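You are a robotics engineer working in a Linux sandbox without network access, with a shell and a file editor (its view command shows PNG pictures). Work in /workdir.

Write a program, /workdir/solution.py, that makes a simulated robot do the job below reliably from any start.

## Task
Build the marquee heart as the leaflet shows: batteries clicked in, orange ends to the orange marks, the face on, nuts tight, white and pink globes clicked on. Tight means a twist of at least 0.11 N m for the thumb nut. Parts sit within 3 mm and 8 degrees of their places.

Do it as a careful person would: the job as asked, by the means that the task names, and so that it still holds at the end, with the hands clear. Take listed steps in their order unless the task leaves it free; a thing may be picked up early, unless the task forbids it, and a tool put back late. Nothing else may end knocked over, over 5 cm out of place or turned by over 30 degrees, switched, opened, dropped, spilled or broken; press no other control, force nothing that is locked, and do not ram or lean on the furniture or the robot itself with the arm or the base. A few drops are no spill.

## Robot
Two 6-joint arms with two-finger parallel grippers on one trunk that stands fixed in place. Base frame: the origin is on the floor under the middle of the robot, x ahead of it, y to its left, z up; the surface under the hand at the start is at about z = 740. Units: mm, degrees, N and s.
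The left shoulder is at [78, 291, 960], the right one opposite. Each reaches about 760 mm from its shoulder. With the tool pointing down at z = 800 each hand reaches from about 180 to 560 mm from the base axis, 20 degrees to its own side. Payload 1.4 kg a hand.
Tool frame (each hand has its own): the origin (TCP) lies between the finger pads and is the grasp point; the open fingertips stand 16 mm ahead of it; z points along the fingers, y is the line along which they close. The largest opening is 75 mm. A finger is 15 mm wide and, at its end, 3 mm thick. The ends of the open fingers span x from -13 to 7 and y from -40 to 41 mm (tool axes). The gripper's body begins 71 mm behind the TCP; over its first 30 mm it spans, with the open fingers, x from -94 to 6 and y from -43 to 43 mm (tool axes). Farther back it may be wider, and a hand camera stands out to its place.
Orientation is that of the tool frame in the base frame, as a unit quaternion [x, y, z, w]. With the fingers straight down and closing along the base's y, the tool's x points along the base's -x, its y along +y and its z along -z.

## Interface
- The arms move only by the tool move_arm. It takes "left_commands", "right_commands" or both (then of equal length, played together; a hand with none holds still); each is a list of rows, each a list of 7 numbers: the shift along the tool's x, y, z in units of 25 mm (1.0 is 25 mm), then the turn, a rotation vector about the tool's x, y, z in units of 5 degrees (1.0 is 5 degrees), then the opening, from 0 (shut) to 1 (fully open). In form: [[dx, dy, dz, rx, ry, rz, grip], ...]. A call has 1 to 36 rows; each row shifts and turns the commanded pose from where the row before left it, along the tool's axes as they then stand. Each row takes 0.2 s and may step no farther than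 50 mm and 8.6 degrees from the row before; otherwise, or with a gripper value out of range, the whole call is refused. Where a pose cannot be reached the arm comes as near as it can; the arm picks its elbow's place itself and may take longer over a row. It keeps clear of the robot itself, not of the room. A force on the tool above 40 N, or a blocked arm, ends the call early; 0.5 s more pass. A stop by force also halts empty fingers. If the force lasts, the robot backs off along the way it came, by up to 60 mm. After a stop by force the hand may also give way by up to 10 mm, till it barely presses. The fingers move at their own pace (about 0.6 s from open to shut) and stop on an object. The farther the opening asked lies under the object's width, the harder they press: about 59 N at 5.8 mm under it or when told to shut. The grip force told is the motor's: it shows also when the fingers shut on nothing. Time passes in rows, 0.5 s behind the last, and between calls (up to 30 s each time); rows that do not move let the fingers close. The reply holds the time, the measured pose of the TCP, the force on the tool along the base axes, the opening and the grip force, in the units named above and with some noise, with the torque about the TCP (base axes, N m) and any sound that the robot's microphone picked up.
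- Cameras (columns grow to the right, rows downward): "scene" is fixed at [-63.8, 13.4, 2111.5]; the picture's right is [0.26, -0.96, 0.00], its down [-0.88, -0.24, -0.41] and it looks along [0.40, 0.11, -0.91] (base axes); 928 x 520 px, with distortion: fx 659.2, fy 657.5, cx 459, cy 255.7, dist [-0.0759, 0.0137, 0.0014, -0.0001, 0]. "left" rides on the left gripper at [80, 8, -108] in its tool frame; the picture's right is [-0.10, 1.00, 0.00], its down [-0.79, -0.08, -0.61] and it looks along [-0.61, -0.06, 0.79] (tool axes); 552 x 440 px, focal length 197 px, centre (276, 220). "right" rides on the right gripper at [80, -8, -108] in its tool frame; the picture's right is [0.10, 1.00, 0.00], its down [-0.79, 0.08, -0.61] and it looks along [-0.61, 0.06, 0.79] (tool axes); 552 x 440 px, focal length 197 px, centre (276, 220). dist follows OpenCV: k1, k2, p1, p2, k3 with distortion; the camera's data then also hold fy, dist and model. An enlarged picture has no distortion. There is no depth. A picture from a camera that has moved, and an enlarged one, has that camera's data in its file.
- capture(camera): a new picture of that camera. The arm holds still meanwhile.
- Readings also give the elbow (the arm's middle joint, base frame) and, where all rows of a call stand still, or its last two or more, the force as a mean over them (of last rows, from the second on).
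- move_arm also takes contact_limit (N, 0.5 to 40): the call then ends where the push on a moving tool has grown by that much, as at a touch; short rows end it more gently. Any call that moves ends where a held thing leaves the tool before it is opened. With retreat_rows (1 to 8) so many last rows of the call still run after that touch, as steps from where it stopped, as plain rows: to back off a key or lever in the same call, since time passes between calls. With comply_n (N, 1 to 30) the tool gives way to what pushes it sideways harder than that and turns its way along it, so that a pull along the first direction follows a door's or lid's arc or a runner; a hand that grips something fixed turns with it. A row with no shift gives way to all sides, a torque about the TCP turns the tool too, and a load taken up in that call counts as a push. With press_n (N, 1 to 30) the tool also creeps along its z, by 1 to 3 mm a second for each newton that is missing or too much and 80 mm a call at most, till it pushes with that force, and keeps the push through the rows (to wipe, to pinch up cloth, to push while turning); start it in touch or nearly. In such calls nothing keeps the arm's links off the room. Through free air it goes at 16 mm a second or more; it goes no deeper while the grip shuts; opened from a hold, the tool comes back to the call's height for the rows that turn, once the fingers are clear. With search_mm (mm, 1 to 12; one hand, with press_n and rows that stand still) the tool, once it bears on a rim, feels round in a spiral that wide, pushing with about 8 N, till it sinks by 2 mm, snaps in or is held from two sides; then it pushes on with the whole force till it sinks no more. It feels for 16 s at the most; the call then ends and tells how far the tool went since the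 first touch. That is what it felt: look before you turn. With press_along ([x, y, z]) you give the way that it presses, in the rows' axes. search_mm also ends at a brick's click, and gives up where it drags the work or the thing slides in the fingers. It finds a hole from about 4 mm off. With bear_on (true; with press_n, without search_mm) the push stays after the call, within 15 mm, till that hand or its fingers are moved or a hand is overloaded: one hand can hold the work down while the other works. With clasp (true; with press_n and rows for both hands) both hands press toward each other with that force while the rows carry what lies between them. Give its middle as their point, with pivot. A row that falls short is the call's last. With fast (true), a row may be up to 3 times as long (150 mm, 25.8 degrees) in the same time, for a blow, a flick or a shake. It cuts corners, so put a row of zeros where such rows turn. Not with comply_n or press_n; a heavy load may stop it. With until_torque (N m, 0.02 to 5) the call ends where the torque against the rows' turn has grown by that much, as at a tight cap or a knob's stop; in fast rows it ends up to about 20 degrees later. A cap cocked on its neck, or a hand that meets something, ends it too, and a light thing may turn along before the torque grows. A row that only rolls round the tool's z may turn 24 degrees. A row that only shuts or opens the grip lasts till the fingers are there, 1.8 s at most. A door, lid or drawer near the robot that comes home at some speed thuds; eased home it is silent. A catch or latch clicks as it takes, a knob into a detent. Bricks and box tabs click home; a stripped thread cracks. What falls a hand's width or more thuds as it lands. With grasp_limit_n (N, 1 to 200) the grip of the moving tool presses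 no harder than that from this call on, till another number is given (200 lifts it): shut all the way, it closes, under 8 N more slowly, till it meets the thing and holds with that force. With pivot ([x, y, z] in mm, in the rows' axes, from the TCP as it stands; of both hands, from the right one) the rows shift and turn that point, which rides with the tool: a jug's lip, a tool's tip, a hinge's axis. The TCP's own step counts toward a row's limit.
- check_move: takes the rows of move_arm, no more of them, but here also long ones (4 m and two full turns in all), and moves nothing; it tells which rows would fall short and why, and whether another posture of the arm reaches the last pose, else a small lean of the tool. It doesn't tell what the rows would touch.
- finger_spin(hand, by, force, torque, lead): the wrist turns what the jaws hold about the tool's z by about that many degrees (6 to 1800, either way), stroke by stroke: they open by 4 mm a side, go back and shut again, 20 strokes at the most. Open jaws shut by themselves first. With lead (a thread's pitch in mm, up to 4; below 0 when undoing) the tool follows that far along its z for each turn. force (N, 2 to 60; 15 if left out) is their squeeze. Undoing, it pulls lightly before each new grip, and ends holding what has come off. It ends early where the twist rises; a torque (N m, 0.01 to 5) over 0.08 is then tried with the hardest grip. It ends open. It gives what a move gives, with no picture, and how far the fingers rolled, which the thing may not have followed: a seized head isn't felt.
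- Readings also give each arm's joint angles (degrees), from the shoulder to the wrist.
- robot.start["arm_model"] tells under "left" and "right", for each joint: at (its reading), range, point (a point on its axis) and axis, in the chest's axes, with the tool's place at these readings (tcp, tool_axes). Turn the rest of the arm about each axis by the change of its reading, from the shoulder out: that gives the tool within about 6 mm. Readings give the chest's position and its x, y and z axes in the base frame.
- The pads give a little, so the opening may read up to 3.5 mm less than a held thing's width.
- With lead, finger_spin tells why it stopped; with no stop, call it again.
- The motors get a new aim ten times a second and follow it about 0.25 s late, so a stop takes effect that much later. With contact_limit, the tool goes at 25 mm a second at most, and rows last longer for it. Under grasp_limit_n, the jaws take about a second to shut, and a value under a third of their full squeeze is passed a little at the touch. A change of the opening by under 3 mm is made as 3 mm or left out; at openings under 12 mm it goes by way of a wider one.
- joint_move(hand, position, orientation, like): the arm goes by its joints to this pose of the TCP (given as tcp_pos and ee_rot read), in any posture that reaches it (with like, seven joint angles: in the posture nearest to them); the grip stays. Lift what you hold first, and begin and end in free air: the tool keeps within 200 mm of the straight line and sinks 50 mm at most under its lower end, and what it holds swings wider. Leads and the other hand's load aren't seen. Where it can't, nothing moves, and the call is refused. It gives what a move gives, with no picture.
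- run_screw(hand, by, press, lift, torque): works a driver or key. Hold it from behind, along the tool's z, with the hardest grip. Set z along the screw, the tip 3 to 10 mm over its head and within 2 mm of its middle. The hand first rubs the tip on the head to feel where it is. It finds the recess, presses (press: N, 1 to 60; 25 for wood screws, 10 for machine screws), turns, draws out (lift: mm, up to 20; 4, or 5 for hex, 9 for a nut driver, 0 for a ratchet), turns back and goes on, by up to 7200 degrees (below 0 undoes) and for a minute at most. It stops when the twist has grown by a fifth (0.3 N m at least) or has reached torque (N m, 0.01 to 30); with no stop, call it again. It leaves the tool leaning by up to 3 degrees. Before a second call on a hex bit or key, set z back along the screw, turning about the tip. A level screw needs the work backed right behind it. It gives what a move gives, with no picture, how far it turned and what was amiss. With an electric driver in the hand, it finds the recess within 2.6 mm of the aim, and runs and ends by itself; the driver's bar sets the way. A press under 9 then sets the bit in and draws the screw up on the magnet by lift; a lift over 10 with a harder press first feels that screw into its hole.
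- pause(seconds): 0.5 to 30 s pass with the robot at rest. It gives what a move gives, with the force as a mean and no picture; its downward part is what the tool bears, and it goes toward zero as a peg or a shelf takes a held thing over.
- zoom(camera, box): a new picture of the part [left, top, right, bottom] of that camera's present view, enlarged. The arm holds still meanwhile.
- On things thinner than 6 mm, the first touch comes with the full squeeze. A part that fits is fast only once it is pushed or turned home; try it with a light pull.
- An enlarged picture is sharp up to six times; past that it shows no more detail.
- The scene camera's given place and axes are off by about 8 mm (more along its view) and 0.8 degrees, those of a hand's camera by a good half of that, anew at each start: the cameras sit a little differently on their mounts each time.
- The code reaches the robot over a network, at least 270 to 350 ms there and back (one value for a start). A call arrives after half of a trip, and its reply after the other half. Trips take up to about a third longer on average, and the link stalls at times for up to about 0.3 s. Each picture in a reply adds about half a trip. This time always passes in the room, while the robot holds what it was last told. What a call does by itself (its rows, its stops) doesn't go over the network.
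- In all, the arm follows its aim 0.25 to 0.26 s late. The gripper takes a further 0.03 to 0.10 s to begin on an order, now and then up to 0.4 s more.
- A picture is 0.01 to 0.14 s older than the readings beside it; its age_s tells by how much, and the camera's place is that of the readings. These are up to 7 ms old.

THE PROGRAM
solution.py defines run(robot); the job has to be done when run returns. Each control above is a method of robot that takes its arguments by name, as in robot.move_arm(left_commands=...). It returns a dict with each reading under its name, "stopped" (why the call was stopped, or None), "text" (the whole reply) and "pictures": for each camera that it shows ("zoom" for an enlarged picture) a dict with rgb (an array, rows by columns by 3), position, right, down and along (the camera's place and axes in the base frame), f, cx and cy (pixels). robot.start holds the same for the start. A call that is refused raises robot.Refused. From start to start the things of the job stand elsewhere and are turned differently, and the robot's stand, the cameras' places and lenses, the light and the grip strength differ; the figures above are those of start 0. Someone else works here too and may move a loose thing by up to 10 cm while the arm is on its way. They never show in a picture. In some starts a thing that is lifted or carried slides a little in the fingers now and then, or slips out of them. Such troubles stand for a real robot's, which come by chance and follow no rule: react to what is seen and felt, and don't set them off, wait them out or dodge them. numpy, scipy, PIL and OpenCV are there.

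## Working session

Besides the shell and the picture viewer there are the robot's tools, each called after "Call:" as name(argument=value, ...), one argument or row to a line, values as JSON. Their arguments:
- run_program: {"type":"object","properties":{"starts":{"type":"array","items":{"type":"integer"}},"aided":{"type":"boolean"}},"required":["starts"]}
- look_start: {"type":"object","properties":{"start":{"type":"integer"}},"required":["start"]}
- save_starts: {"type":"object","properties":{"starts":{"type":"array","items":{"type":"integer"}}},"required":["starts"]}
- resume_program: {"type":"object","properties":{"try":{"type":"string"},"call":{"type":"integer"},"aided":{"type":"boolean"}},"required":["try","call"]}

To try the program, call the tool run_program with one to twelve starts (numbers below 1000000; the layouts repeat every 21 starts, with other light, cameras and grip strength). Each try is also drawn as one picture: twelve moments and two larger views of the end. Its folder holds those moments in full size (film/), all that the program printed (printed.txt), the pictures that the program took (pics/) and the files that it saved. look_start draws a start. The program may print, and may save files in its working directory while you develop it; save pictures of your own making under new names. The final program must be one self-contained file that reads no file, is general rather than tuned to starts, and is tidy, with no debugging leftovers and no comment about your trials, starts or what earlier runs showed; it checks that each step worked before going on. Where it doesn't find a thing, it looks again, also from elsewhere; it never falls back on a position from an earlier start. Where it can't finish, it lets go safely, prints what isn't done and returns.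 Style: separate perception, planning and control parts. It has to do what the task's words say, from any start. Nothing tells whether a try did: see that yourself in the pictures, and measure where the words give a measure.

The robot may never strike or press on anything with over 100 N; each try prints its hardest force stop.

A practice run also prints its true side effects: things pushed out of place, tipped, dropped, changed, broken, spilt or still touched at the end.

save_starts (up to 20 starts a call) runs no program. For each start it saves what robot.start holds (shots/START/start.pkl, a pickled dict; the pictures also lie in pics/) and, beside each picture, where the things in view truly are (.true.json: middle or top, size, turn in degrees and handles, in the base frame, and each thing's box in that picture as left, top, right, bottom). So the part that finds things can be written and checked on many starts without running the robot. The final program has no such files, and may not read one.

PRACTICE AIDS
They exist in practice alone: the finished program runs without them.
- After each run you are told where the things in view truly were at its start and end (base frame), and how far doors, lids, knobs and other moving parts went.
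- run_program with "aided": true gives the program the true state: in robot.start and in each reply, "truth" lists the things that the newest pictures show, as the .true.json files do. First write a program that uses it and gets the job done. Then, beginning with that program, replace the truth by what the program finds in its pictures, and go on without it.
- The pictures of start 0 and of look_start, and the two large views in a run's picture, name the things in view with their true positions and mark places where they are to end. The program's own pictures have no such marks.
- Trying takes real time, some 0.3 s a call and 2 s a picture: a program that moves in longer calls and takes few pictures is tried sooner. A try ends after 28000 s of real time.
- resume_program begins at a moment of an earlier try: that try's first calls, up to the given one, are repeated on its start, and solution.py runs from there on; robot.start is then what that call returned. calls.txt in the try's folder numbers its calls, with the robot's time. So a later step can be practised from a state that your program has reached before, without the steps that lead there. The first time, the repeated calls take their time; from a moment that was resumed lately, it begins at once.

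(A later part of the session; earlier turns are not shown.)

```bash
cd /workdir && cat src/30_planning.py
```

```text
# ======================================================================================
# Planning
# ======================================================================================

STROKE_STEP, STROKE_GAP = 8, 34  # when a nut is turned: degrees from pose to pose, the opening on the way back


class Failed(Exception):
    """A step can't be done the way it was tried."""


@cache
def hand_points(opening):
    """Points all over the hand, closest together at the fingertips."""
    camera = carry(frame(about(Y, -37.6 * DEG), (80, 0, -108)), block((-12, 12), (-22, 22), (2, -24)))
    solids = hand_solids(opening) + [camera, block((-98, -70), (-47, 47), (-58, -119)),
                                     block((-84, -4), (-40, 40), (-150, -200))]
    points = []
    for solid in solids:
        spacing = 2.5 if solid[:, 2].max() > 0 else 7 if solid[:, 2].max() > -20 else 16
        shares = np.linspace(0, 1, 16)[:, None, None, None]
        cloud = (solid + shares * (solid[:, None] - solid)).reshape(-1, 3)
        points += [solid, cloud[np.unique(np.round(cloud / spacing), axis=0, return_index=True)[1]]]
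    return np.concatenate(points)


class Relief:
    """The height of all that stands on the table, for keeping the hand clear of it."""

    MARGINS = (1, 2, 3, 5, 8, 12, 18)

    def __init__(self, ground, solids):
        heights = np.zeros(GRID_SHAPE, np.uint8)
        for solid in sorted(solids, key=lambda corners: corners[:, 2].max()):
            cells = np.round(8 * (solid[:, :2] - GRID_ORIGIN)[:, ::-1]).astype(np.int32)
            cv2.fillConvexPoly(heights, cv2.convexHull(cells), round(solid[:, 2].max() - TABLE), shift=3)
        self.heights = heights = np.maximum(heights, ground)
        self.layers = []
        for step in np.diff((0,) + self.MARGINS):
            disc = cv2.getStructuringElement(cv2.MORPH_ELLIPSE, (2 * step + 1,) * 2)
            heights = cv2.add(cv2.dilate(heights, disc), int(step))
            self.layers.append(heights.ravel())

    def clearance(self, poses, points):
        """For each pose, the widest of the margins that its points keep (0 if none)."""
        result = []
        for some in np.array_split(poses, len(poses) // 200 + 1):
            placed = carry(some, points)
            cells = np.round(placed[..., :2] - GRID_ORIGIN).astype(int)
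            cells = np.ravel_multi_index((cells[..., 0], cells[..., 1]), GRID_SHAPE, mode="clip")
            above = np.minimum(placed[..., 2] - TABLE, WALL - 1)
            result.append(sum((above >= layer[cells]).all(-1) for layer in self.layers))
        return np.take((0,) + self.MARGINS, np.concatenate(result))

    def headroom(self, poses, points):
        """For each pose, how high its points are over whatever is under or just beside them."""
        placed = carry(poses, points)
        return (placed[..., 2] - TABLE - on_map(self.layers[4], placed)).min(-1) + self.MARGINS[4]

    def hides(self, point, eyes):
        """For each eye, whether something stands in or close beside its line of sight to a point."""
        rays = point + unit(eyes - point)[..., None, :] * np.arange(14, 120, 3)[:, None]
        return (rays[..., 2] - TABLE < on_map(self.layers[4], rays)).any(-1)


def tool_turns(tilts, directions=12, headings=24):
    """Orientations of the tool: all headings, leant over by these degrees in all directions."""
    leans = np.concatenate([at_height(circle(directions if tilt else 1), 0) * tilt * DEG for tilt in tilts])
    spins = about(Z, np.arange(headings) * 2 * np.pi / headings) @ TOOL_DOWN
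    return (turn(leans)[:, None] @ spins).reshape(-1, 3, 3)


def anchored(rotations, point, place):
    """The poses with these rotations that bring a point of the tool to this place."""
    return frame(rotations, place - rotations @ np.asarray(point, float))


def line(start, goal, step):
    """Poses from start to goal (without start), a step of so many mm apart."""
    twist = twist_between(start, goal)
    count = int(max(length(twist[:3]), 300 * length(twist[3:])) / step) + 1
    return nudged(start, np.arange(1, count + 1)[:, None] / count * twist)


def progress(path):
    """How far along a path each of its poses is, in mm or their like in turning."""
    twists = twist_between(path[:-1], path[1:])
    return np.r_[0, np.cumsum(np.maximum(length(twists[:, :3]), 300 * length(twists[:, 3:])))]


def paced(path, limits):
    """Picks one pose for each row of a move from a dense path, within limits (mm a row) and slowly at its ends."""
    gone = progress(path)
    steps = (limits + 0.3 * np.abs(gone[:, None] - gone)).min(1)
    steps = np.minimum(steps, 7 + 0.9 * np.minimum(gone, gone[-1] - gone))
    rows = np.cumsum(np.diff(gone, prepend=0) / steps)
    marks = np.linspace(0, rows[-1], int(rows[-1]) + 2)[1:-1]
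    return path[np.r_[np.searchsorted(rows, marks), -1]]


def direct_route(model, relief, points, start, goal):
    """A dense path of the tool, if there is one: up as far as needed, across in an arch, and down."""
    ends = model.solve(np.array([start, goal]))
    shares = np.linspace(0, 1, 3 + int(np.abs(ends[1] - ends[0]).sum() / (1.5 * DEG)))[:, None]
    swung = model.forward(ends[0] + shares * (ends[1] - ends[0]))
    straight = frame(rot(swung), pos(start) + shares * (pos(goal) - pos(start)))
    bowed = shifted(straight, 90 * np.sin(np.pi * shares) * X)
    leeway_at_ends = min(model.leeway(start), model.leeway(goal))
    demands = ((12, 2, 20, slice(None)), (3, 0, 20, slice(None)), (1, 0, 140, slice(6, -4)))
    for (margin, leeway, lowest, where), across in product(demands, (straight, swung, bowed)):
        gone = progress(across)
        for height in range(lowest, 270, 8):
            raised = frame(rot(across), np.maximum(pos(across), (-np.inf, -np.inf, TABLE + height)))
            if (relief.clearance(raised, points)[where] >= margin).all():
                for rise in (45, 30, 15, 0):
                    arch = shifted(raised, np.minimum(gone, gone[-1] - gone).clip(max=rise)[:, None] * Z)
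                    path = np.concatenate([[start], line(start, arch[0], 3), arch, line(arch[-1], goal, 3)])
                    if model.leeway(path).min() >= min(leeway_at_ends - 1, leeway):
                        return path
    return None


def route(model, relief, points, start, goal, fastest):
    """Poses from start to goal, one a row. The hand sags as it hurries, so it goes slowly where it flies low."""
    home = model.forward(model.home)
    for stops in ((start, goal), (start, home, goal)):
        legs = [direct_route(model, relief, points, *ends) for ends in zip(stops, stops[1:])]
        if all(leg is not None for leg in legs):
            return np.concatenate([paced(leg, (0.6 * relief.headroom(leg, points)).clip(9, fastest)) for leg in legs])
    raise Failed("there is no free way")


@dataclass
class Grip:
    """How a kind of thing is taken."""
    width: float  # of the thing between the fingers
    force: float
    holds: np.ndarray  # its poses in the tool frame
    costs: np.ndarray  # of each hold
    gaps: np.ndarray  # for each hold, how far the fingers open to get round the thing
    spins: int = 72  # how many turns about its own axis are tried
    cant: float = 3 * DEG  # how far the line between the fingers may be off the level
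    last_costs: np.ndarray = 0.0  # of each hold for seating the thing


def leaning(degrees):
    """Turns of a thing in the tool frame: upright under an upright tool, then leant about the tool's y."""
    return about(Y, np.asarray(degrees) * DEG) @ TOOL_DOWN


def make_grips():
    lean, skew = np.array(list(product(np.arange(-142.5, 143, 7.5), range(-75, 76, 15))) + [(0, -90), (0, 90)]).T
    endways = np.sign(skew) * (abs(skew) > 50)
    globe = Grip(2 * BALL, 25, frame(leaning(lean) @ about(X, skew * DEG), (-1, 0, 8.5) - np.outer(endways, 4 * Y)),
                 np.interp(abs(skew), (0, 15, 30, 45, 90), (0, 0.1, 0.5, 2, 1)), np.where(abs(skew) > 20, 46, 35),
                 last_costs=3 * np.maximum(axis_of(frame(leaning(lean)))[:, 0] + 0.15, 0))

    def by_fingertips(lean, depth):
        """Holds in which the fingers' lowest corner is at a depth under the thing's origin."""
        angle = np.minimum(np.abs(lean), 45) * DEG
        rise = 5 * np.cos(angle) + 5.5 * np.sin(angle) - depth
        return frame(leaning(lean), (0, 0, 11)) @ frame(position=-np.outer(rise, Z))

    lean, toward_hub = np.array(list(product(np.arange(-180, 180, 7.5), (0, 4.5)))).T
    holds = frame(leaning(lean), (0, 0, 10.5)) @ frame(position=toward_hub[:, None] * Z)
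    nut = Grip(2 * NUT_RADIUS, 25, holds, toward_hub / 2, np.full(len(holds), 31), last_costs=toward_hub)

    lean = np.arange(-30, 31, 7.5)
    between_clips = by_fingertips(lean, 3.5) @ frame(position=np.outer(2.2 - 0.085 * lean, X))
    holds = np.concatenate([between_clips @ frame(about(Y, way * np.pi / 2)) for way in (-1, 1)])
    battery = Grip(2 * CELL_RADIUS, 45, holds, np.zeros(len(holds)), np.full(len(holds), 23), cant=21 * DEG,
                   last_costs=np.tile(np.maximum(-lean, 0) / 6, 2))

    points, normals = along_polygon(inset(OUTLINE, FACE_WALL / 2), 14)
    arms = points - (0, 14)
    twisting = np.abs(arms[:, 0] * normals[:, 1] - arms[:, 1] * normals[:, 0])
    costs = twisting / 40 + (points[:, 1] > -10) + length(arms) / 100
    usable = (twisting < 42) & (np.abs(points[:, 0]) > 22)
    walls = frame(about(Z, np.arctan2(-normals[:, 0], normals[:, 1])), at_height(points, FACE_HEIGHT))[usable]
    pinches = by_fingertips(np.arange(-30, 31, 10), 11)
    holds = np.concatenate([pinch @ frame(about(Z, half)) @ inverse(walls) for pinch in pinches for half in (0, np.pi)])
    face = Grip(FACE_WALL, 200, holds, np.resize(costs[usable], len(holds)), np.full(len(holds), 15), 1, 25 * DEG)
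    return {"white globe": globe, "pink globe": globe, "nut": nut, "battery": battery, "face": face}


GRIPS = make_grips()


def way_out(tools):
    """The direction nearest to upward in which the open fingers slide off a thing."""
    across = tools[..., :3, 1]
    return unit(Z - across * across[..., 2:])


def ways_to_hold(grip, pose):
    """The tool poses that hold a thing at this pose from above, and the number of the hold of each."""
    spun = pose @ frame(about(Z, np.arange(grip.spins) * 2 * np.pi / grip.spins))
    up = spun[:, 2, :3] @ np.swapaxes(rot(grip.holds), 1, 2)
    hold, spin = np.nonzero((np.abs(up[..., 1]) < np.sin(grip.cant)) & (up[..., 2] < -0.5) & (up[..., 0] < 0.75))
    return spun[spin] @ inverse(grip.holds[hold]), hold


def strain(model, tools, care=1):
    """A cost for tool poses that grows with their tilt and, by the care needed, toward the limits of the arm."""
    leeway = np.minimum(model.leeway(tools), model.leeway(shifted(tools, 50 * Z)) + 1)
    return np.where(leeway > 1.5, 4 * care / np.maximum(leeway, 1), np.inf) + 1.5 * (1 + tools[:, 2, 2])


def crowding(relief, tools, gaps):
    """A cost for tool poses that grows as the hand, opened by these gaps, comes near to anything."""
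    costs = np.zeros(len(tools))
    for gap in set(gaps):
        points, these = hand_points(gap), gaps == gap
        tips = relief.clearance(tools[these], points[points[:, 2] > -12])
        rest = relief.clearance(tools[these], points[points[:, 2] <= -12])
        costs[these] = np.where((tips > 0) & (rest > 2), 1.5 / tips.clip(1) ** 2 + 3 / rest.clip(1), np.inf)
    return costs


class Station:
    """A pose of a thing with, for each arm and hold, the best tool pose for having it there."""

    def __init__(self, models, grip, pose, surcharge=0.0, gap=FULL_OPENING, care=1):
        self.grip, self.pose, self.checked = grip, pose, False
        self.gaps = np.minimum(grip.gaps, gap)
        self.tools, self.holds = ways_to_hold(grip, pose)
        self.prices = np.array([strain(model, self.tools, care) for model in models])
        self.prices += (surcharge + np.zeros((len(models), len(grip.holds))))[:, self.holds]
        self.tabulate()

    def tabulate(self):
        self.costs = np.full((len(self.prices), len(self.grip.holds)), np.inf)
        for costs, prices in zip(self.costs, self.prices):
            np.minimum.at(costs, self.holds, prices)

    def check(self, relief):
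        """Adds what the things around it cost."""
        live = np.isfinite(self.prices).any(0)
        self.prices[:, live] += crowding(relief, self.tools[live], self.gaps[self.holds[live]])
        self.checked = True
        self.tabulate()

    def tool(self, arm, hold):
        return self.tools[np.argmin(np.where(self.holds == hold, self.prices[arm], np.inf))]


@dataclass
class Transfer:
    """One arm takes a thing up and puts it down."""
    arm: int
    pick: np.ndarray  # tool poses
    place: np.ndarray
    gap: float
    target: np.ndarray  # the thing's pose at the end
    last: bool  # whether that is the goal


def plan_transfer(relief, sources, rests, goal, last_legs):
    """The first transfer of the cheapest chain from a source, by way of any rests, to the goal, if there is one.

    last_legs tells from which poses a thing may be taken straight to the goal.
    """
    stations = sources + rests + [goal]
    direct = np.array([0 if last_legs(station.pose) else np.inf for station in stations])
    while True:
        costs = np.array([(station.costs + (1 + goal.grip.costs) / 2).ravel() for station in stations], np.float32)
        legs = np.array([(row + costs).min(1) for row in costs])
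        legs[:, :len(sources)] = np.inf
        legs[:, -1] += direct
        remaining = np.r_[np.full(len(stations) - 1, np.inf), 0]
        for _ in range(5):
            remaining[:-1] = (legs + remaining)[:-1].min(1)
        chain = [np.argmin(remaining[:len(sources)])]
        if np.isinf(remaining[chain[0]]):
            return None
        while stations[chain[-1]] is not goal:
            chain.append(np.argmin(legs[chain[-1]] + remaining))
        unchecked = [stations[i] for i in chain if not stations[i].checked]
        if not unchecked:
            arm, hold = np.unravel_index(np.argmin(costs[chain[0]] + costs[chain[1]]), goal.costs.shape)
            source, target = stations[chain[0]], stations[chain[1]]
            return Transfer(arm, source.tool(arm, hold), target.tool(arm, hold), source.gaps[hold], target.pose,
                            target is goal)
        for station in unchecked:
            station.check(relief)


def plan_rescue(models, relief, thing, spots):
    """A transfer, in any hold that will do, that brings a part from where it is hard to get at into the open."""
    grip, turns = GRIPS[thing.kind], tool_turns(range(0, 58, 2), 60, 45)
    endways = np.abs(turns[:, :, 1] @ thing.axis)
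    steady = {"battery": endways < 0.2, "nut": (endways < 0.2) | (endways > 0.97)}.get(thing.kind, True)
    turns = turns[(np.abs(turns[:, 2, 1]) < 0.4) & steady]
    tools = np.concatenate([anchored(turns, point, thing.centre) for point in product((-3, 1), [0], (8.5, 11.5, 14))])
    shallow = carry(inverse(tools), thing.centre)[:, 2] > 12
    costs = np.array([strain(model, tools) for model in models]) + 3 * np.abs(tools[:, 2, 1]) + 3 * shallow
    live = np.flatnonzero(np.isfinite(costs).any(0))
    live = np.random.default_rng(0).permutation(live)[:5000]
    tools, costs = tools[live], costs[:, live]
    gaps = np.where(np.abs(tools[:, :3, 1] @ thing.axis) > 0.4, grip.gaps.max(), grip.gaps.min())
    costs += crowding(relief, tools, gaps)
    if np.isfinite(costs).any():
        arm, best = np.unravel_index(np.argmin(costs), costs.shape)
        height = thing.centre[2] - np.concatenate(thing.solids)[:, 2].min()
        targets = np.concatenate([frame(about(Z, np.arange(0, 360, 20) * DEG) @ rot(thing.pose), spot + height * Z)
                                  for spot, _ in spots])
        places = targets @ inverse(thing.pose) @ tools[best]
        costs = (strain(models[arm], places) + crowding(relief, places, np.full(len(places), gaps[best]))
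                 + np.repeat([60 / room for _, room in spots], 18))
        if np.isfinite(costs).any():
            return Transfer(arm, tools[best], places[np.argmin(costs)], gaps[best], targets[np.argmin(costs)], False)
    return None


def free_spots(scene, relief, count=7):
    """Points on the table and the boards with room round them, each with the radius of that room."""
    uneven = (relief.heights != scene.level) | (cv2.morphologyEx(scene.level, cv2.MORPH_GRADIENT, np.ones((3, 3))) > 0)
    room = distance_from(uneven)[::4, ::4]
    x, y = np.moveaxis(GRID[::4, ::4], -1, 0)
    usable = (room > 17) & (x > scene.front + 55) & (x < 600) & (np.abs(y) < 480)
    merit = np.minimum(room, 60) + 0.3 * np.minimum(x - scene.front, 120) - 0.15 * np.abs(x - 400) - 0.1 * np.abs(y)
    found = []
    for lane in np.linspace(-390, 390, count):
        here = usable & (np.abs(y - lane) < 65)
        for _ in range(2 if abs(lane) < 150 else 1):
            if here.any():
                best = np.unravel_index(np.argmax(np.where(here, merit, -np.inf)), here.shape)
                found.append((np.array([x[best], y[best], TABLE + scene.level[::4, ::4][best]]), room[best]))
                here &= np.hypot(x - x[best], y - y[best]) > 70
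    return found


def resting_poses(kind, spots):
    """The poses in which a thing can be put down on its way, each with a cost."""
    poses = []
    for spot, room in spots:
        cost = 4 / room
        if kind == "nut":
            poses.append((frame(position=spot + HUB_END * Z), cost))
        if "globe" in kind:
            poses.append((frame(position=spot + NECK_END * Z), cost))
        if kind != "face" and room > 38:
            height = GRIPS[kind].width / 2
            poses += [(frame_along(axis, spot + height * Z), cost + 0.3) for axis in at_height(circle(12), 0)]
    return poses


def starting_poses(thing):
    """The poses by which a thing may be taken. A nut or a globe that is stood up may fall the last of the way."""
    if thing.kind in ("battery", "face") or thing.axis[2] > 0.7:
        return [thing.pose]
    ways = circle(8) if thing.axis[2] < -0.9 else [unit(thing.axis[:2])]
    tilt = angle_between(thing.axis, Z) - (20 if thing.kind == "nut" else 8) * DEG
    return [thing.pose] + [frame_along(at_height(way * np.sin(tilt), np.cos(tilt)), thing.centre) for way in ways]


def aligned(tool, hold, goal, point, share=1.0):
    """The tool pose nearest to this one that gives a held thing the goal's axis (or a share of the turn
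    to it) and brings a point of the thing to where the goal has it."""
    correction = turn(share * turn_vector(swing(rot(tool) @ axis_of(hold), axis_of(goal))))
    return anchored(correction @ rot(tool), carry(hold, point), carry(goal, point))


def plan_stroke(models, relief, pose):
    """The arm and the clockwise run of tool poses that serve best to turn an upright nut at this pose."""
    grip, strokes = GRIPS["nut"], []
    spun = pose @ frame(about(Z, np.arange(0, -360, -STROKE_STEP) * DEG))
    for hold in grip.holds[(grip.holds[:, 2, 2] < -0.65) & (grip.costs == 0)]:
        tools = spun @ inverse(hold)
        near = crowding(relief, tools, np.full(len(tools), STROKE_GAP))
        for arm, model in enumerate(models):
            costs = strain(model, tools, 2) + near + 3 * (1 + hold[2, 2])
            for count in range(4, 21):
                runs = (np.arange(len(tools))[:, None] + np.arange(count)) % len(tools)
                run = runs[np.argmin(costs[runs].mean(1))]
                strokes.append((costs[run].mean() + 12 / count, arm, tools[run]))
    cost, arm, tools = min(strokes, key=lambda stroke: stroke[0])
    if np.isinf(cost):
        raise Failed("no hand can turn it")
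    return arm, tools


def viewpoints(model, relief, target, pixel_row, distances, margin=18):
    """Tool poses that have the target in the middle of a row of the picture, and their lines of sight."""
    sight = rot(model.mount) @ unit([0, pixel_row - 220, 197])
    turns = tool_turns((0, 10, 20, 30, 40, 50))
    poses = np.concatenate([anchored(turns, pos(model.mount) + far * sight, target) for far in distances])
    poses = poses[model.leeway(poses) > 5]
    poses = poses[relief.clearance(poses, hand_points(FULL_OPENING)) >= margin]
    return poses, rot(poses) @ sight


def survey_pose(model, relief, target):
    poses, sights = viewpoints(model, relief, target, 120, (330, 390))
    return poses[np.argmin(sights[:, 2] - 0.3 * poses[:, 1, 1] + poses[:, 2, 3] / 2000)]


def calibration_poses(model, relief, target, count):
    """A round of viewpoints that differ as much as they can in all the joints."""
    poses, sights = viewpoints(model, relief, target + 18 * Z, 160, (230, 290, 370))
    poses = poses[(sights[:, 2] < -np.cos(48 * DEG)) & (poses[:, 2, 3] > TABLE + 95)]
    q = model.solve(poses) * (2, 2, 2, 1.5, 1.5, 0.7)
    chosen = [np.argmin(length(q - q.mean(0)))]
    while len(chosen) < count:
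        chosen.append(np.argmax(length(q[:, None] - q[chosen]).min(1) - length(pos(poses) - target) / 300))
    for i in range(1, count):
        chosen[i:] = sorted(chosen[i:], key=lambda k: length(q[k] - q[chosen[i - 1]]))
    return poses[chosen]


def zoom_box(model, lens, tool, points, least=184):
    """The part of the hand camera's picture that holds these points."""
    seen = carry(inverse(tool @ model.mount), points)
    pixels = seen[:, :2] / np.maximum(seen[:, 2:], 1) * lens["f"] + (lens["cx"], lens["cy"])
    low, high = np.clip([pixels.min(0), pixels.max(0)], 0, PICTURE)
    size = PICTURE * np.clip(((high - low) / PICTURE).max(), least / PICTURE[0], 1)
    corner = np.clip((low + high - size) / 2, 0, PICTURE - size)
    return [round(v) for v in np.r_[corner, corner + size]]
```

```bash
cd /workdir && cat src/40_control.py; cat dev/log.py
```

```text
# ======================================================================================
# Control
# ======================================================================================


class Stopped(Failed):
    """The robot ended a move early."""


def downward(*forces):
    return np.outer(forces, [0, 0, -1, 0, 0, 0])


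class Arm:
    """Moves one arm to true poses, allowing for the errors of its readings and for its friction.

    It pushes by commanding each joint beyond its place, as far as that joint's softness calls for.
    """

    def __init__(self, robot, hand):
        self.robot, self.hand = robot, hand
        self.model = ArmModel(hand, robot.start)
        picture = robot.start["pictures"][hand]
        self.lens, self.tint = {key: picture[key] for key in ("f", "cx", "cy")}, grey_of(picture["rgb"])
        self.friction = np.array([0.22, 0.7, 0.5, 0.3, 0.33, 0.28]) * DEG
        self.slack = np.zeros(6)
        self.q = self.aim = self.model.read_joints(robot.start)  # read and commanded joint angles
        self.doubt = np.ones(6)  # how far the next reading may revise the commanded angles
        self.grip, self.heard = 1.0, ""
        self.note(robot.start)

    @property
    def pose(self):
        return self.model.true_pose(self.q, self.slack)

    def moved_to(self, q):
        self.slack = np.clip(self.slack + (q - self.q) / self.model.BACKLASH, -1, 1)
        self.q = q

    def note(self, reply):
        self.moved_to(self.model.read_joints(reply))
        self.opening = reply[self.hand + "_grip_width"]
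        self.force = np.array(reply[self.hand + "_ft_force"])
        self.torque = np.array(reply[self.hand + "_wrist_torque"])

    def send(self, rows, **options):
        for first in range(0, len(rows), 36):
            commands = [[*map(float, row), self.grip] for row in rows[first:first + 36]]
            try:
                reply = self.robot.move_arm(**{self.hand + "_commands": commands}, **options)
            except self.robot.Refused as refusal:
                raise Failed(f"a move was refused: {refusal}")
            self.heard += str(reply.get("heard", ""))
            if any("out of reach" in reading for reading in reply):
                self.doubt = np.ones(6)
            if reply["stopped"]:
                break
        return reply

    def rows_through(self, aims):
        poses = self.model.chain(np.array([self.aim, *aims]), self.model.nominal_base)[2]
        poses = np.concatenate([poses[:1]] + [line(a, b, 44.5) for a, b in zip(poses, poses[1:])])
        steps = inverse(poses[:-1]) @ poses[1:]
        return np.c_[pos(steps) / 25, turn_vector(rot(steps)) / (5 * DEG)]

    def joints_for(self, poses):
        """The readings at which the tool truly has these poses."""
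        q = self.model.solve(np.asarray(poses))
        return q - self.model.deviation(q - self.model.errors[:6], 0)

    def command(self, aims, hold, **options):
        reply = self.send(np.r_[self.rows_through(aims), np.zeros((hold, 6))], **options)
        if reply["stopped"]:
            self.note(reply)
            self.aim, self.doubt = self.q, np.ones(6)
            raise Stopped(reply["stopped"])
        self.aim = [self.aim, *aims][-1]
        self.doubt = self.doubt + np.clip(0.5 - self.doubt, 0, 0.003 * len(aims))
        return reply

    def follow(self, poses, touching=False):
        """Runs through these poses, one a row."""
        q, slack, aims, track = self.q, self.slack, [], []
        for goal in self.joints_for(poses):
            miss = goal + self.model.BACKLASH * slack - q
            way = np.sign(miss) * (np.abs(miss) > 0.03 * DEG)
            slack = np.where(way, way, slack)
            q = np.where(way, goal + self.model.BACKLASH * slack, q)
            aims.append(q + way * self.friction)
            track.append(q)
        reply = self.command(aims, 1)
        if not touching:
            lag = self.model.read_joints(reply) - q
            self.learn(np.array(track) + np.linspace(0, lag, len(track) + 1)[1:], way)
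        self.note(reply)

    def tuck_in(self):
        """Swings the arm home from a place high over the table."""
        self.follow(paced(self.model.forward(np.linspace(self.model.solve(self.pose), self.model.home, 80)), 40))

    def settle(self, pose, point):
        """Corrects the tool's pose till a point that rides with it is close enough, or the hand bears on something.

        Returns how far off that point remains.
        """
        for tolerance in (1.3, 1.7, 2, 2, 2, 2.5, 2.5, 3, 3, 3.5, np.inf):
            miss = length(carry(self.pose, point) - carry(pose, point))
            if miss < tolerance or self.force[2] > 7:
                return miss
            self.follow([pose])

    def push(self, poses, point, wrenches, hold=1):
        """Puts forces (N) and torques (N m) on a point that rides with the tool, one a row."""
        q = self.joints_for(poses)
        self.note(self.command(q + self.model.overreach(q, carry(poses, point), wrenches), hold))

    def set_fingers(self, gap, **options):
        self.grip = gap / FULL_OPENING
        self.note(self.command([], 2, **options))

    def learn(self, track, way):
        """Joints that slid up to the end of a move show their friction and where the command stands."""
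        slid = np.zeros(6)
        for q in track:
            slid = 0.7 * slid + q - self.q
            self.moved_to(q)
        sliding = slid * way > 0.3 * DEG
        lag = self.aim - self.q
        surplus = lag - np.where(sliding, way * self.friction, lag.clip(-self.friction, self.friction))
        self.friction += 0.06 * sliding * (self.doubt < 0.4) * np.clip(way * surplus, -0.3 * DEG, 0.3 * DEG)
        self.aim = self.aim - self.doubt * surplus
        self.doubt = np.where(sliding, np.maximum(self.doubt / (1 + self.doubt), 0.06), self.doubt)

    def look(self, points=None, least=184):
        """A picture, enlarged to show these points if any are given."""
        if points is None:
            picture = self.robot.capture(camera=self.hand)["pictures"][self.hand]
        else:
            box = zoom_box(self.model, self.lens, self.pose, points, least)
            picture = self.robot.zoom(camera=self.hand, box=box)["pictures"]["zoom"]
        tool = camera_pose(picture) @ inverse(self.model.nominal_mount)
        self.q = self.model.solve(self.model.base @ inverse(self.model.nominal_base) @ tool)
        return View(picture, self.tint, self.model, self.q, self.slack, self.opening)
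import pickle, time, traceback
np.set_printoptions(precision=2,suppress=True,linewidth=200)
LOG=[]; TAG=[None]
def dbg(*a):
    with open('dbg.txt','a') as f: _print(f'[{len(LOG)-1}]',*a,file=f)
class Log:
    def __init__(s,robot): s.r=robot; s.start=robot.start; s.Refused=robot.Refused; s.add('start',{},robot.start)
    def add(s,n,k,r):
        d=dict(r); d['pictures']={c:{a:b for a,b in p.items() if a!='rgb'} for c,p in (r.get('pictures') or {}).items()}
        LOG.append(dict(name=n,args=k,reply=d,tag=TAG[0],real=time.time()))
        if r.get('stopped'): dbg('STOPPED',r['stopped'])
        for key in r:
            if 'sound' in key or 'heard' in key: dbg('SOUND',r[key])
        if len(LOG)%50==0: s.save()
    def __getattr__(s,n):
        def f(**k):
            r=getattr(s.r,n)(**k); s.add(n,k,r); return r
        return f
    def save(s): pickle.dump(LOG,open('log.pkl','wb'))
_note=Arm.note
def _note2(s,r): s.reply=r; _note(s,r)
Arm.note=_note2
_look=Arm.look
def _look2(s,*a,**k):
    v=_look(s,*a,**k); v.n=len(LOG)-1
    LOG[-1]['view']=dict(hand=s.hand,q=v.q,slack=v.slack,opening=v.opening,errors=s.model.errors.copy()); return v
Arm.look=_look2
_follow=Arm.follow
def _follow2(s,poses,*a,**k):
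    r=_follow(s,poses,*a,**k); e=twist_between(np.asarray(poses)[-1],s.pose)
    LOG[-1]['move']=dict(hand=s.hand,miss=e,friction=s.friction.copy(),aim=s.aim,q=s.q,pose=s.pose,goal=np.asarray(poses)[-1]); return r
Arm.follow=_follow2
import io,zlib,base64
class _P(pickle.Pickler):
    def persistent_id(s,o):
        if isinstance(o,type) and globals().get(o.__name__) is o and o.__module__==Log.__module__: return o.__name__
        if isinstance(o,Log): return '@robot'
        if isinstance(o,dict) and o and isinstance(next(iter(o)),View): return '@list'
def thaw(b,robot=None):
    class U(pickle.Unpickler):
        def persistent_load(s,k): return robot if k=='@robot' else {} if k=='@list' else globals()[k]
    j=U(io.BytesIO(zlib.decompress(b))).load()
    for t in j.scene.things: t.views={}
    return j
_do=Job.do
def _do2(s,step):
    if step.done: return
    f=io.BytesIO(); _P(f).dump(s); open(f'state_{CALL0+len(LOG)-1}.bin','wb').write(zlib.compress(f.getvalue()))
    dbg('=====',step.name,'call',CALL0+len(LOG)-1,'t',s.arm.reply['time']); _do(s,step)
Job.do=_do2
CALL0=0; STATE=None
_print=print
def print(*a): _print(*a); dbg('PRINT',*a)
_run=run
def run(robot):
    robot=Log(robot)
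    if STATE:
        Job.__init__=lambda s,r:s.__dict__.update(thaw(base64.b64decode(STATE),r).__dict__); Job.prepare=lambda s:None
    try: globals().get('main',_run)(robot)
    except Exception as e: dbg(traceback.format_exc()); print("CRASH",repr(e))
    finally: robot.save()
def brief(P): return f'{pos(P).round(1)} ax {axis_of(P).round(3)}'
def _wrap(cls,name,after):
    f=getattr(cls,name,None)
    if f is None: return
    def g(s,*a,**k):
        r=f(s,*a,**k); after(s,r,*a,**k); return r
    setattr(cls,name,g)
def _truth(kind,c):
    T=[t for t in LOG[-1]['reply'].get('truth') or [] if kind in t['name']]
    if T: t=min(T,key=lambda t:length(c-t['centre'])); return f"true {t['centre']} tilt {t['tilt']} yaw {t['yaw']}"
    return ''
_wrap(Workbench,'refresh',lambda s,r,t:dbg('refresh',t.kind,r,brief(t.pose),f'q{t.quality:.2f}',len(t.views),_truth(t.kind,t.centre)))
_wrap(Workbench,'measure_hold',lambda s,r,*a:dbg('hold',brief(s.hold),r and f'q{r.share:.2f} n{r.count}',_truth(s.held.kind,pos(s.arm.pose))))
_wrap(Workbench,'measure',lambda s,r,k,p,*a:dbg('measure',k,(twist_between(p,r.pose)/[1,1,1,DEG,DEG,DEG]).round(2),f'q{r.share:.2f} n{r.count}'))
_wrap(Arm,'set_fingers',lambda s,r,g,**k:dbg('fingers',g,'->',s.opening,s.reply[s.hand+'_grasp_force']))
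_wrap(Arm,'push',lambda s,r,P,pt,W,*a,**k:dbg('push',W[-1],'off',(carry(s.pose,pt)-carry(np.reshape(P,(-1,4,4))[-1],pt)).round(1),'F',s.force,'M',s.torque,'w',s.opening))
_wrap(Arm,'settle',lambda s,r,P,pt,*a,**k:dbg('settle',(carry(s.pose,pt)-carry(P,pt)).round(2),(twist_between(P,s.pose)[3:]/DEG).round(2)))

_wrap(Workbench,'plan',lambda s,r,t,*a:r and dbg('plan',t.kind,'LR'[r.arm],'pick',brief(r.pick),'place',brief(r.place),'last' if r.last else f'rest az {r.target[2,2]:.0f}'))
_wrap(Workbench,'get_ready',lambda s,r:dbg('stock',r,[(t.kind[0],*t.centre.round().astype(int).tolist(),round(float(t.axis[2]),1),round(float(t.quality),2)) for t in s.scene.parts]))
_wrap(Workbench,'search',lambda s,r,k,*a:dbg('SEARCH',k,a,[t.centre.round().tolist() for t in s.scene.loose(k)]))
_wrap(Job,'inspect',lambda s,r,st,*a:dbg('inspect',(r/[1,1,1,DEG,DEG,DEG]).round(1),_truth(st.kind,st.part.centre)))
_wrap(Job,'offset_from',lambda s,r,*a:dbg('offset',r.round(1)))
_init=Failed.__init__
def _init2(s,*a): _init(s,*a); dbg('FAILED',*a,'<',' '.join(f.name for f in traceback.extract_stack()[-2:-12:-1] if f.name!='g'))
Failed.__init__=_init2
```

```bash
cd /workdir && diff -r src /tmp/src_025 && echo same; cat /tmp/t16.py; echo ------; cat /tmp/t21.py; echo -----; cat dev/load.py; echo ----; cat dev/heartdata.py
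```

```text
same
exec(open('/workdir/dev/load.py').read())
import glob
R=sorted((d.split('/')[-1] for b in('021','023','024','025') for d in glob.glob(f'/workdir/runs/{b}_*')),key=lambda r:(int(r.split('start')[1])%21,r))
for r in R:
    try: j=thaw(states(r)[0])
    except Exception as e: print(r,'ERR',e); continue
    S=j.scene; inside=distance_from(S.level==0)-distance_from(S.level>0)
    bx=S.loose('battery')[0].centre
    out=[]
    for g in S.parts:
        if g.kind=='battery': continue
        d=on_map(inside,g.centre); low=np.concatenate(g.solids)[:,2].min()-TABLE
        if -8<d<22 and low>3: out.append(f"{g.kind[0]}{g.centre.round().astype(int).tolist()} e{d:.0f}{' B' if abs(g.centre[0]-bx[0])<45 else ''}")
    print(f"L{int(r.split('start')[1])%21}",r[-3:],f'front {S.front}',' | '.join(out))
------
exec(open('/workdir/dev/load.py').read())
from dataclasses import replace
H=pickle.load(open('/tmp/heart.pkl','rb'))
H=[h for h in H if 'pink' in h['step']]
H=sorted(H,key=lambda h:h['x'][7]*(h['x'][6]-.4))[:70][int(sys.argv[1])::2]
rng=np.random.default_rng(0)
PINK_ON_RED=np.array([-.3,0,1.])
def old(v,S,pose):
    others=S.solids_near(pos(pose),150,but=[S.box,S.face])
    seen=fit([v],SHAPES['heart'],pose,spread_of(5,1.5,.3,3),others,(9,6,4,2,1))
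    if seen.share>.5: seen.pose=fit([v],SHAPES['post tops'],seen.pose,spread_of(1,.2,.1,.4),others,(2,1)).pose
    return seen
def new(v,S,pose):
    G=[t for t in S.parts if 'globe' in t.kind and t.seat is not None]
    balls=[(carry(t.seat,SHAPES[t.kind].solids[0][0]),WHITE_ON_RED if t.kind[0]=='w' else PINK_ON_RED) for t in G]
    others=S.solids_near(pos(pose),150,but=[S.box,S.face,*G])
    sh=[replace(SHAPES[k],solids=SHAPES[k].solids+balls) for k in('heart','post tops')]
    seen=fit([v],sh[0],pose,spread_of(5,1.5,.3,3),others,(9,6,4,2,1))
    if seen.share>.5: seen.pose=fit([v],sh[1],seen.pose,spread_of(1,.2,.1,.4),others,(2,1)).pose
    return seen
for h in H:
    j=thaw(h['state']); S=j.scene; v=unpack(h); seat=[s for s in j.steps if s.name==h['step']][0].seat
    if h['w']['opening']<27: v.hide(Thing('pink globe',frame(position=carry(v.tool,(-1,0,9)))).bulk)
    else: S.parts.append(Thing('pink globe',S.box.pose@seat,seat=seat))
    out=[]; T=rng.normal(size=(4,6))*spread_of(2,0,0,.5)
    for f in(old,new):
        t0=time.time(); R=[f(v,S,nudged(S.box.pose,t)) for t in T]; P=np.array([pos(s.pose@seat) for s in R])-pos(S.box.pose@seat)
        out.append(f"{np.median(P,0).round(1)} sp{length(P-np.median(P,0)).max():.1f} q{min(s.share for s in R):.2f} n{R[0].count} {(time.time()-t0)/4:.2f}s".ljust(50))
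    print(h['r'][-3:],h['n'],*out,flush=True)
-----
import glob as _g
for _f in sorted(_g.glob('/workdir/src/*.py')): exec(compile(open(_f).read(),_f,'exec'))
import pickle, json, time, os, sys
from PIL import Image
np.set_printoptions(precision=2,suppress=True,linewidth=200)
def load_run(run,calibrated=False):
    d='/workdir/runs/'+run; log=pickle.load(open(d+'/log.pkl','rb')); st=log[0]['reply']
    models={h:ArmModel(h,st) for h in ('left','right')}; views=[]
    for n,e in enumerate(log):
        if 'view' in e:
            if calibrated is True or calibrated is False or n in calibrated: views.append(load_view(run,log,n,None if calibrated else models))
    return log,models,views
def load_view(run,log,n,models=None):
    e=log[n]; w=e['view']; (k,p),=e['reply']['pictures'].items(); p=dict(p)
    files=sorted((f for f in os.listdir(f'/workdir/runs/{run}/pics') if f.endswith('.png')),key=lambda f:int(f.split('_')[0]))
    files=[f for f in files if int(f.split('_')[0])>0]; i=sum(len(x['reply']['pictures']) for x in log[1:n])
    p['rgb']=np.array(Image.open(f'/workdir/runs/{run}/pics/{files[i]}'))
    if models: m=models[w['hand']]
    else: m=ArmModel(w['hand'],log[0]['reply']); m.errors=w['errors']
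    v=View(p,grey_of(np.array(Image.open(f'/workdir/runs/{run}/pics/000_{m.hand}.png'))),m,w['q'],w['slack'],w['opening']); v.n=n; v.tag=e['tag']; v.truth=e['reply'].get('truth'); v.run=run; return v
def sheet(images,out,cols=3,scale=1.0):
    h,w=images[0].shape[:2]; images=[np.ascontiguousarray(i if i.ndim==3 else np.dstack([i]*3)).astype(np.uint8) for i in images]
    images=[cv2.resize(i,(int(w*scale),int(h*scale)),interpolation=cv2.INTER_AREA) for i in images]
    images+=[images[0]*0]*(-len(images)%cols)
    Image.fromarray(np.vstack([np.hstack(images[i:i+cols]) for i in range(0,len(images),cols)])).save(out)
RUNS=['011_start%d'%s for s in (0,3,8,17,26,31,35)]
def draw(v,items,others=()):
    im=np.ascontiguousarray(v.rgb.copy())
    for kind,pose in items:
        p,n,w=SHAPES[kind].edges(v,pose,others)
        for u in v.project(p): cv2.circle(im,tuple(np.round(u*8).astype(int)),8,(0,255,0),-1,cv2.LINE_AA,3)
    return im
def true_heart(log,name):
    t=[t for t in log[0]['reply']['truth'] if name in t['name']][0]
    return frame(about(Z,t['yaw']*DEG),at_height(t['centre'],TABLE))
def calib_run(r):
    log,M,V=load_run(r); S={'box':[],'face':[]}; raw=[]
    for v in V:
        if v.tag in('box','face'):
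            s=find_heart(v,v.tag,pos(true_heart(log,v.tag)),120); raw.append(round(s.share,2))
            if s.share>0.5: S[v.tag].append(s)
    P=calibrate(list(M.values()),list(S.values()))
    for v in V: v.place()
    S={k:[fit([v],SHAPES[k],p,spread_of(3,3,1,1)) for v in V if v.tag==k] for k,p in zip(S,P)}
    P=calibrate(list(M.values()),list(S.values()))
    for v in V: v.place()
    return log,M,V,S,P,raw
def cal_run(r):
    log,M,V=load_run(r); E,P=pickle.load(open('/workdir/dev/CAL.pkl','rb'))[r]
    for h in M: M[h].errors=E[h]
    for v in V: v.place()
    return log,M,V,P
CRUNS=[r for r in RUNS if not r.endswith('t8')]
import io,zlib,re
def thaw(f):
    class U(pickle.Unpickler):
        def persistent_load(s,k): return None if k=='@robot' else {} if k=='@list' else globals()[k]
    return U(io.BytesIO(zlib.decompress(open('/workdir/runs/'+f if f[0]!='/' else f,'rb').read()))).load()
def states(r): return sorted(_g.glob(f'/workdir/runs/{r}/state_*'),key=lambda f:int(f.split('_')[-1][:-4]))
def log_of(r): return pickle.load(open(f'/workdir/runs/{r}/log.pkl','rb'))
def unpack(d):
    m=ArmModel(d['w']['hand'],d['start']); m.errors=d['w']['errors']; w=d['w']
    return View(dict(d['p'],rgb=np.array(Image.open(d['file']))),d['tint'],m,w['q'],w['slack'],w['opening'])
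----
# heart measurements and held-globe looks of the globe steps -> /tmp/heart.pkl, /tmp/held.pkl
exec(open('/workdir/dev/load.py').read())
num=lambda s:np.array(re.findall(r'-?\d+\.?\d*',s),float)
H=[];Gl=[]
for d in sorted(sum((_g.glob(f'/workdir/runs/{b}_*') for b in sys.argv[1:]),[])):
    r=d.split('/')[-1]; L=log_of(r); st=states(r); calls=[int(f.split('_')[-1][:-4]) for f in st]
    files=sorted((f for f in os.listdir(d+'/pics') if f.endswith('.png') and int(f.split('_')[0])>0),key=lambda f:int(f.split('_')[0]))
    idx=np.cumsum([0]+[len(x['reply']['pictures']) for x in L[1:]])
    tint={h:grey_of(np.array(Image.open(f'{d}/pics/000_{h}.png'))) for h in('left','right')}
    start={k:v for k,v in L[0]['reply'].items() if k not in('truth','text')}
    def pack(n):
        (k,p),=L[n]['reply']['pictures'].items(); w=L[n]['view']
        return dict(r=r,n=n,w=w,p=p,file=f'{d}/pics/{files[idx[n-1]]}',tint=tint[w['hand']],start=start)
    step=''; prev=None; first=True
    for l in open(d+'/dbg.txt'):
        if '=====' in l: step=l.split('=====')[1].split('call')[0].strip()
        if 'globe' not in step or not l.startswith('['): continue
        n=int(num(l)[0])
        if n>1500: break
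        if 'measure heart' in l:
            k=np.searchsorted(calls,n)-1; H.append(dict(pack(n),state=st[k],step=step,x=num(l)[1:]))
        if 'fingers 0 ->' in l: prev=None
        if '] hold ' in l:
            x=num(l.split('hold')[1]); Gl.append(dict(pack(n),kind=step[:-2],x=x,prev=prev)); prev=x
pickle.dump(H,open('/tmp/heart.pkl','wb')); pickle.dump(Gl,open('/tmp/held.pkl','wb')); print(len(H),len(Gl))
```

```bash
cd /workdir && OMP_NUM_THREADS=1 python /tmp/t16.py 2>&1 | cut -c1-220; cat tools/rolls.py; python tools/rolls.py 023 024 025 | cut -c1-200
```

```text
L0 210 front 315 p[513, -34, 761] e21
L0 315 front 316 p[414, -76, 759] e21 B
L0 420 front 317 
L0 525 front 316 
L1 211 front 249 p[354, -272, 759] e9 B
L1 421 front 251 p[355, -270, 759] e9 B
L1 526 front 251 p[356, -271, 759] e10 B
L2 212 front 224 w[279, -133, 761] e17 B
L2 422 front 226 w[280, -133, 761] e17 B
L2 527 front 226 w[280, -133, 761] e17 B
L3 213 front 302 
L3 318 front 302 w[424, -72, 756] e-4 B
L3 423 front 302 
L3 528 front 302 w[424, -72, 758] e-4 B
L4 319 front 208 w[327, -187, 757] e-7 | w[261, -124, 762] e16 B | w[250, -191, 762] e5 B | p[333, -99, 760] e-1
L4 529 front 207 w[260, -124, 763] e15 B | w[248, -192, 763] e3 B | p[332, -99, 760] e-2
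L5 215 front 250 
L5 425 front 250 
021_start216 ERR list index out of range
L6 321 front 214 w[351, -1, 761] e14
L7 217 front 268 n[319, -241, 759] e12 B | w[544, -230, 759] e4 | p[375, -215, 761] e7 B
L7 322 front 268 n[319, -241, 758] e12 B | w[544, -230, 759] e4 | p[374, -215, 759] e7 B
L7 532 front 269 n[319, -241, 758] e13 B | w[544, -230, 759] e5 | p[375, -215, 760] e6 B
L8 428 front 265 n[359, -220, 757] e19 B | w[370, -331, 760] e8 B | p[314, -237, 760] e12 B | p[316, -312, 760] e14 B
L9 219 front 258 p[339, -139, 759] e-6 B
L9 429 front 258 p[339, -139, 760] e-7 B
L10 430 front 299 
L10 535 front 298 
L11 221 front 258 
L11 326 front 258 
L12 432 front 299 w[449, -208, 759] e20 | w[563, -106, 759] e20 | p[581, -170, 760] e2 | p[362, -241, 759] e14 B
L13 223 front 255 p[393, -110, 759] e9 | p[357, -73, 759] e12 B
L13 433 front 255 p[392, -110, 762] e9 | p[356, -73, 761] e12 B
L14 224 front 259 p[391, -116, 759] e2 | p[356, -247, 760] e6 B
L14 434 front 260 p[390, -116, 759] e2 | p[356, -247, 759] e6 B
L15 330 front 210 w[393, -240, 760] e21 | p[274, -232, 756] e-6 B
L15 540 front 210 p[274, -232, 757] e-6 B
L16 331 front 211 w[288, -108, 763] e-7 B | w[351, -226, 761] e13 | p[459, -57, 759] e1 | p[486, -238, 759] e8
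L16 541 front 211 w[351, -225, 762] e12 | p[459, -58, 759] e2 | p[486, -238, 759] e8
L17 227 front 304 p[453, -247, 760] e11
L17 332 front 303 p[453, -247, 760] e11
L17 542 front 304 p[454, -247, 759] e11
L18 333 front 260 p[385, -209, 759] e-4 B
L18 438 front 259 p[385, -209, 758] e-5 B
L18 543 front 261 p[386, -210, 758] e-4 B
L19 334 front 264 
L19 544 front 264 
L20 335 front 216 p[483, -46, 760] e11
# globes that moved without being in the hand
import pickle,sys,glob,re,numpy as np
for d in sorted(sum((glob.glob(f'/workdir/runs/{b}_*') for b in sys.argv[1:]),[])):
    L=pickle.load(open(d+'/log.pkl','rb')); s=int(d.split('start')[1])
    steps=[(int(l.split('call')[1].split()[0]),l.split('=====')[1].split('call')[0].strip()) for l in open(d+'/dbg.txt') if '=====' in l]
    prev=None; out=[]
    for n,e in enumerate(L):
        T=e['reply'].get('truth')
        if not(T and e['reply']['pictures']): continue
        G=np.array([t['centre'] for t in T if 'globe' in t['name']])
        if len(G)!=12: continue
        if prev is not None:
            tcp=np.array([x['reply'][h+'_tcp_pos'] for x in L[max(pn-1,0):n+1] for h in('left','right') if h+'_tcp_pos' in x['reply']]+[[0,0,0]])
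            for a,b in zip(prev,G):
                m=np.linalg.norm(a-b)
                if m>8 and np.linalg.norm(tcp-a,axis=1).min()>38 and a[2]<770:
                    st=[x for c,x in steps if c<n][-1:] 
                    out.append(f"[{n} {st[0] if st else 'prep'}] {a.astype(int).tolist()}>{b.astype(int).tolist()} d{np.linalg.norm(tcp-a,axis=1).min():.0f}")
        prev,pn=G,n
    if out: print(s,f'L{s%21}',' '.join(out)[:420])
315 L0 [864 nut 2] [335, 189, 752]>[507, 766, 11] d192 [864 nut 2] [396, 126, 752]>[379, 104, 752] d172 [864 nut 2] [377, 256, 752]>[603, 306, 751] d146 [870 nut 2] [603, 306, 751]>[608, 290, 752] d11
322 L7 [866 white globe 5] [392, 265, 756]>[321, 321, 752] d46
330 L15 [89 battery 1] [277, -230, 760]>[263, -226, 759] d191
333 L18 [148 nut 1] [346, -131, 760]>[345, -80, 762] d86 [420 nut 2] [558, -17, 752]>[566, -32, 752] d86
432 L12 [1302 pink globe 6] [389, -117, 764]>[383, -60, 759] d57
433 L13 [90 battery 1] [363, -72, 760]>[381, -70, 754] d135
434 L14 [88 battery 1] [352, -245, 760]>[291, -356, 751] d211
438 L18 [622 white globe 2] [571, 193, 752]>[558, 118, 752] d57
529 L4 [93 battery 1] [254, -194, 760]>[239, -471, 11] d203 [701 white globe 2] [575, -3, 752]>[556, -75, 751] d88
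```

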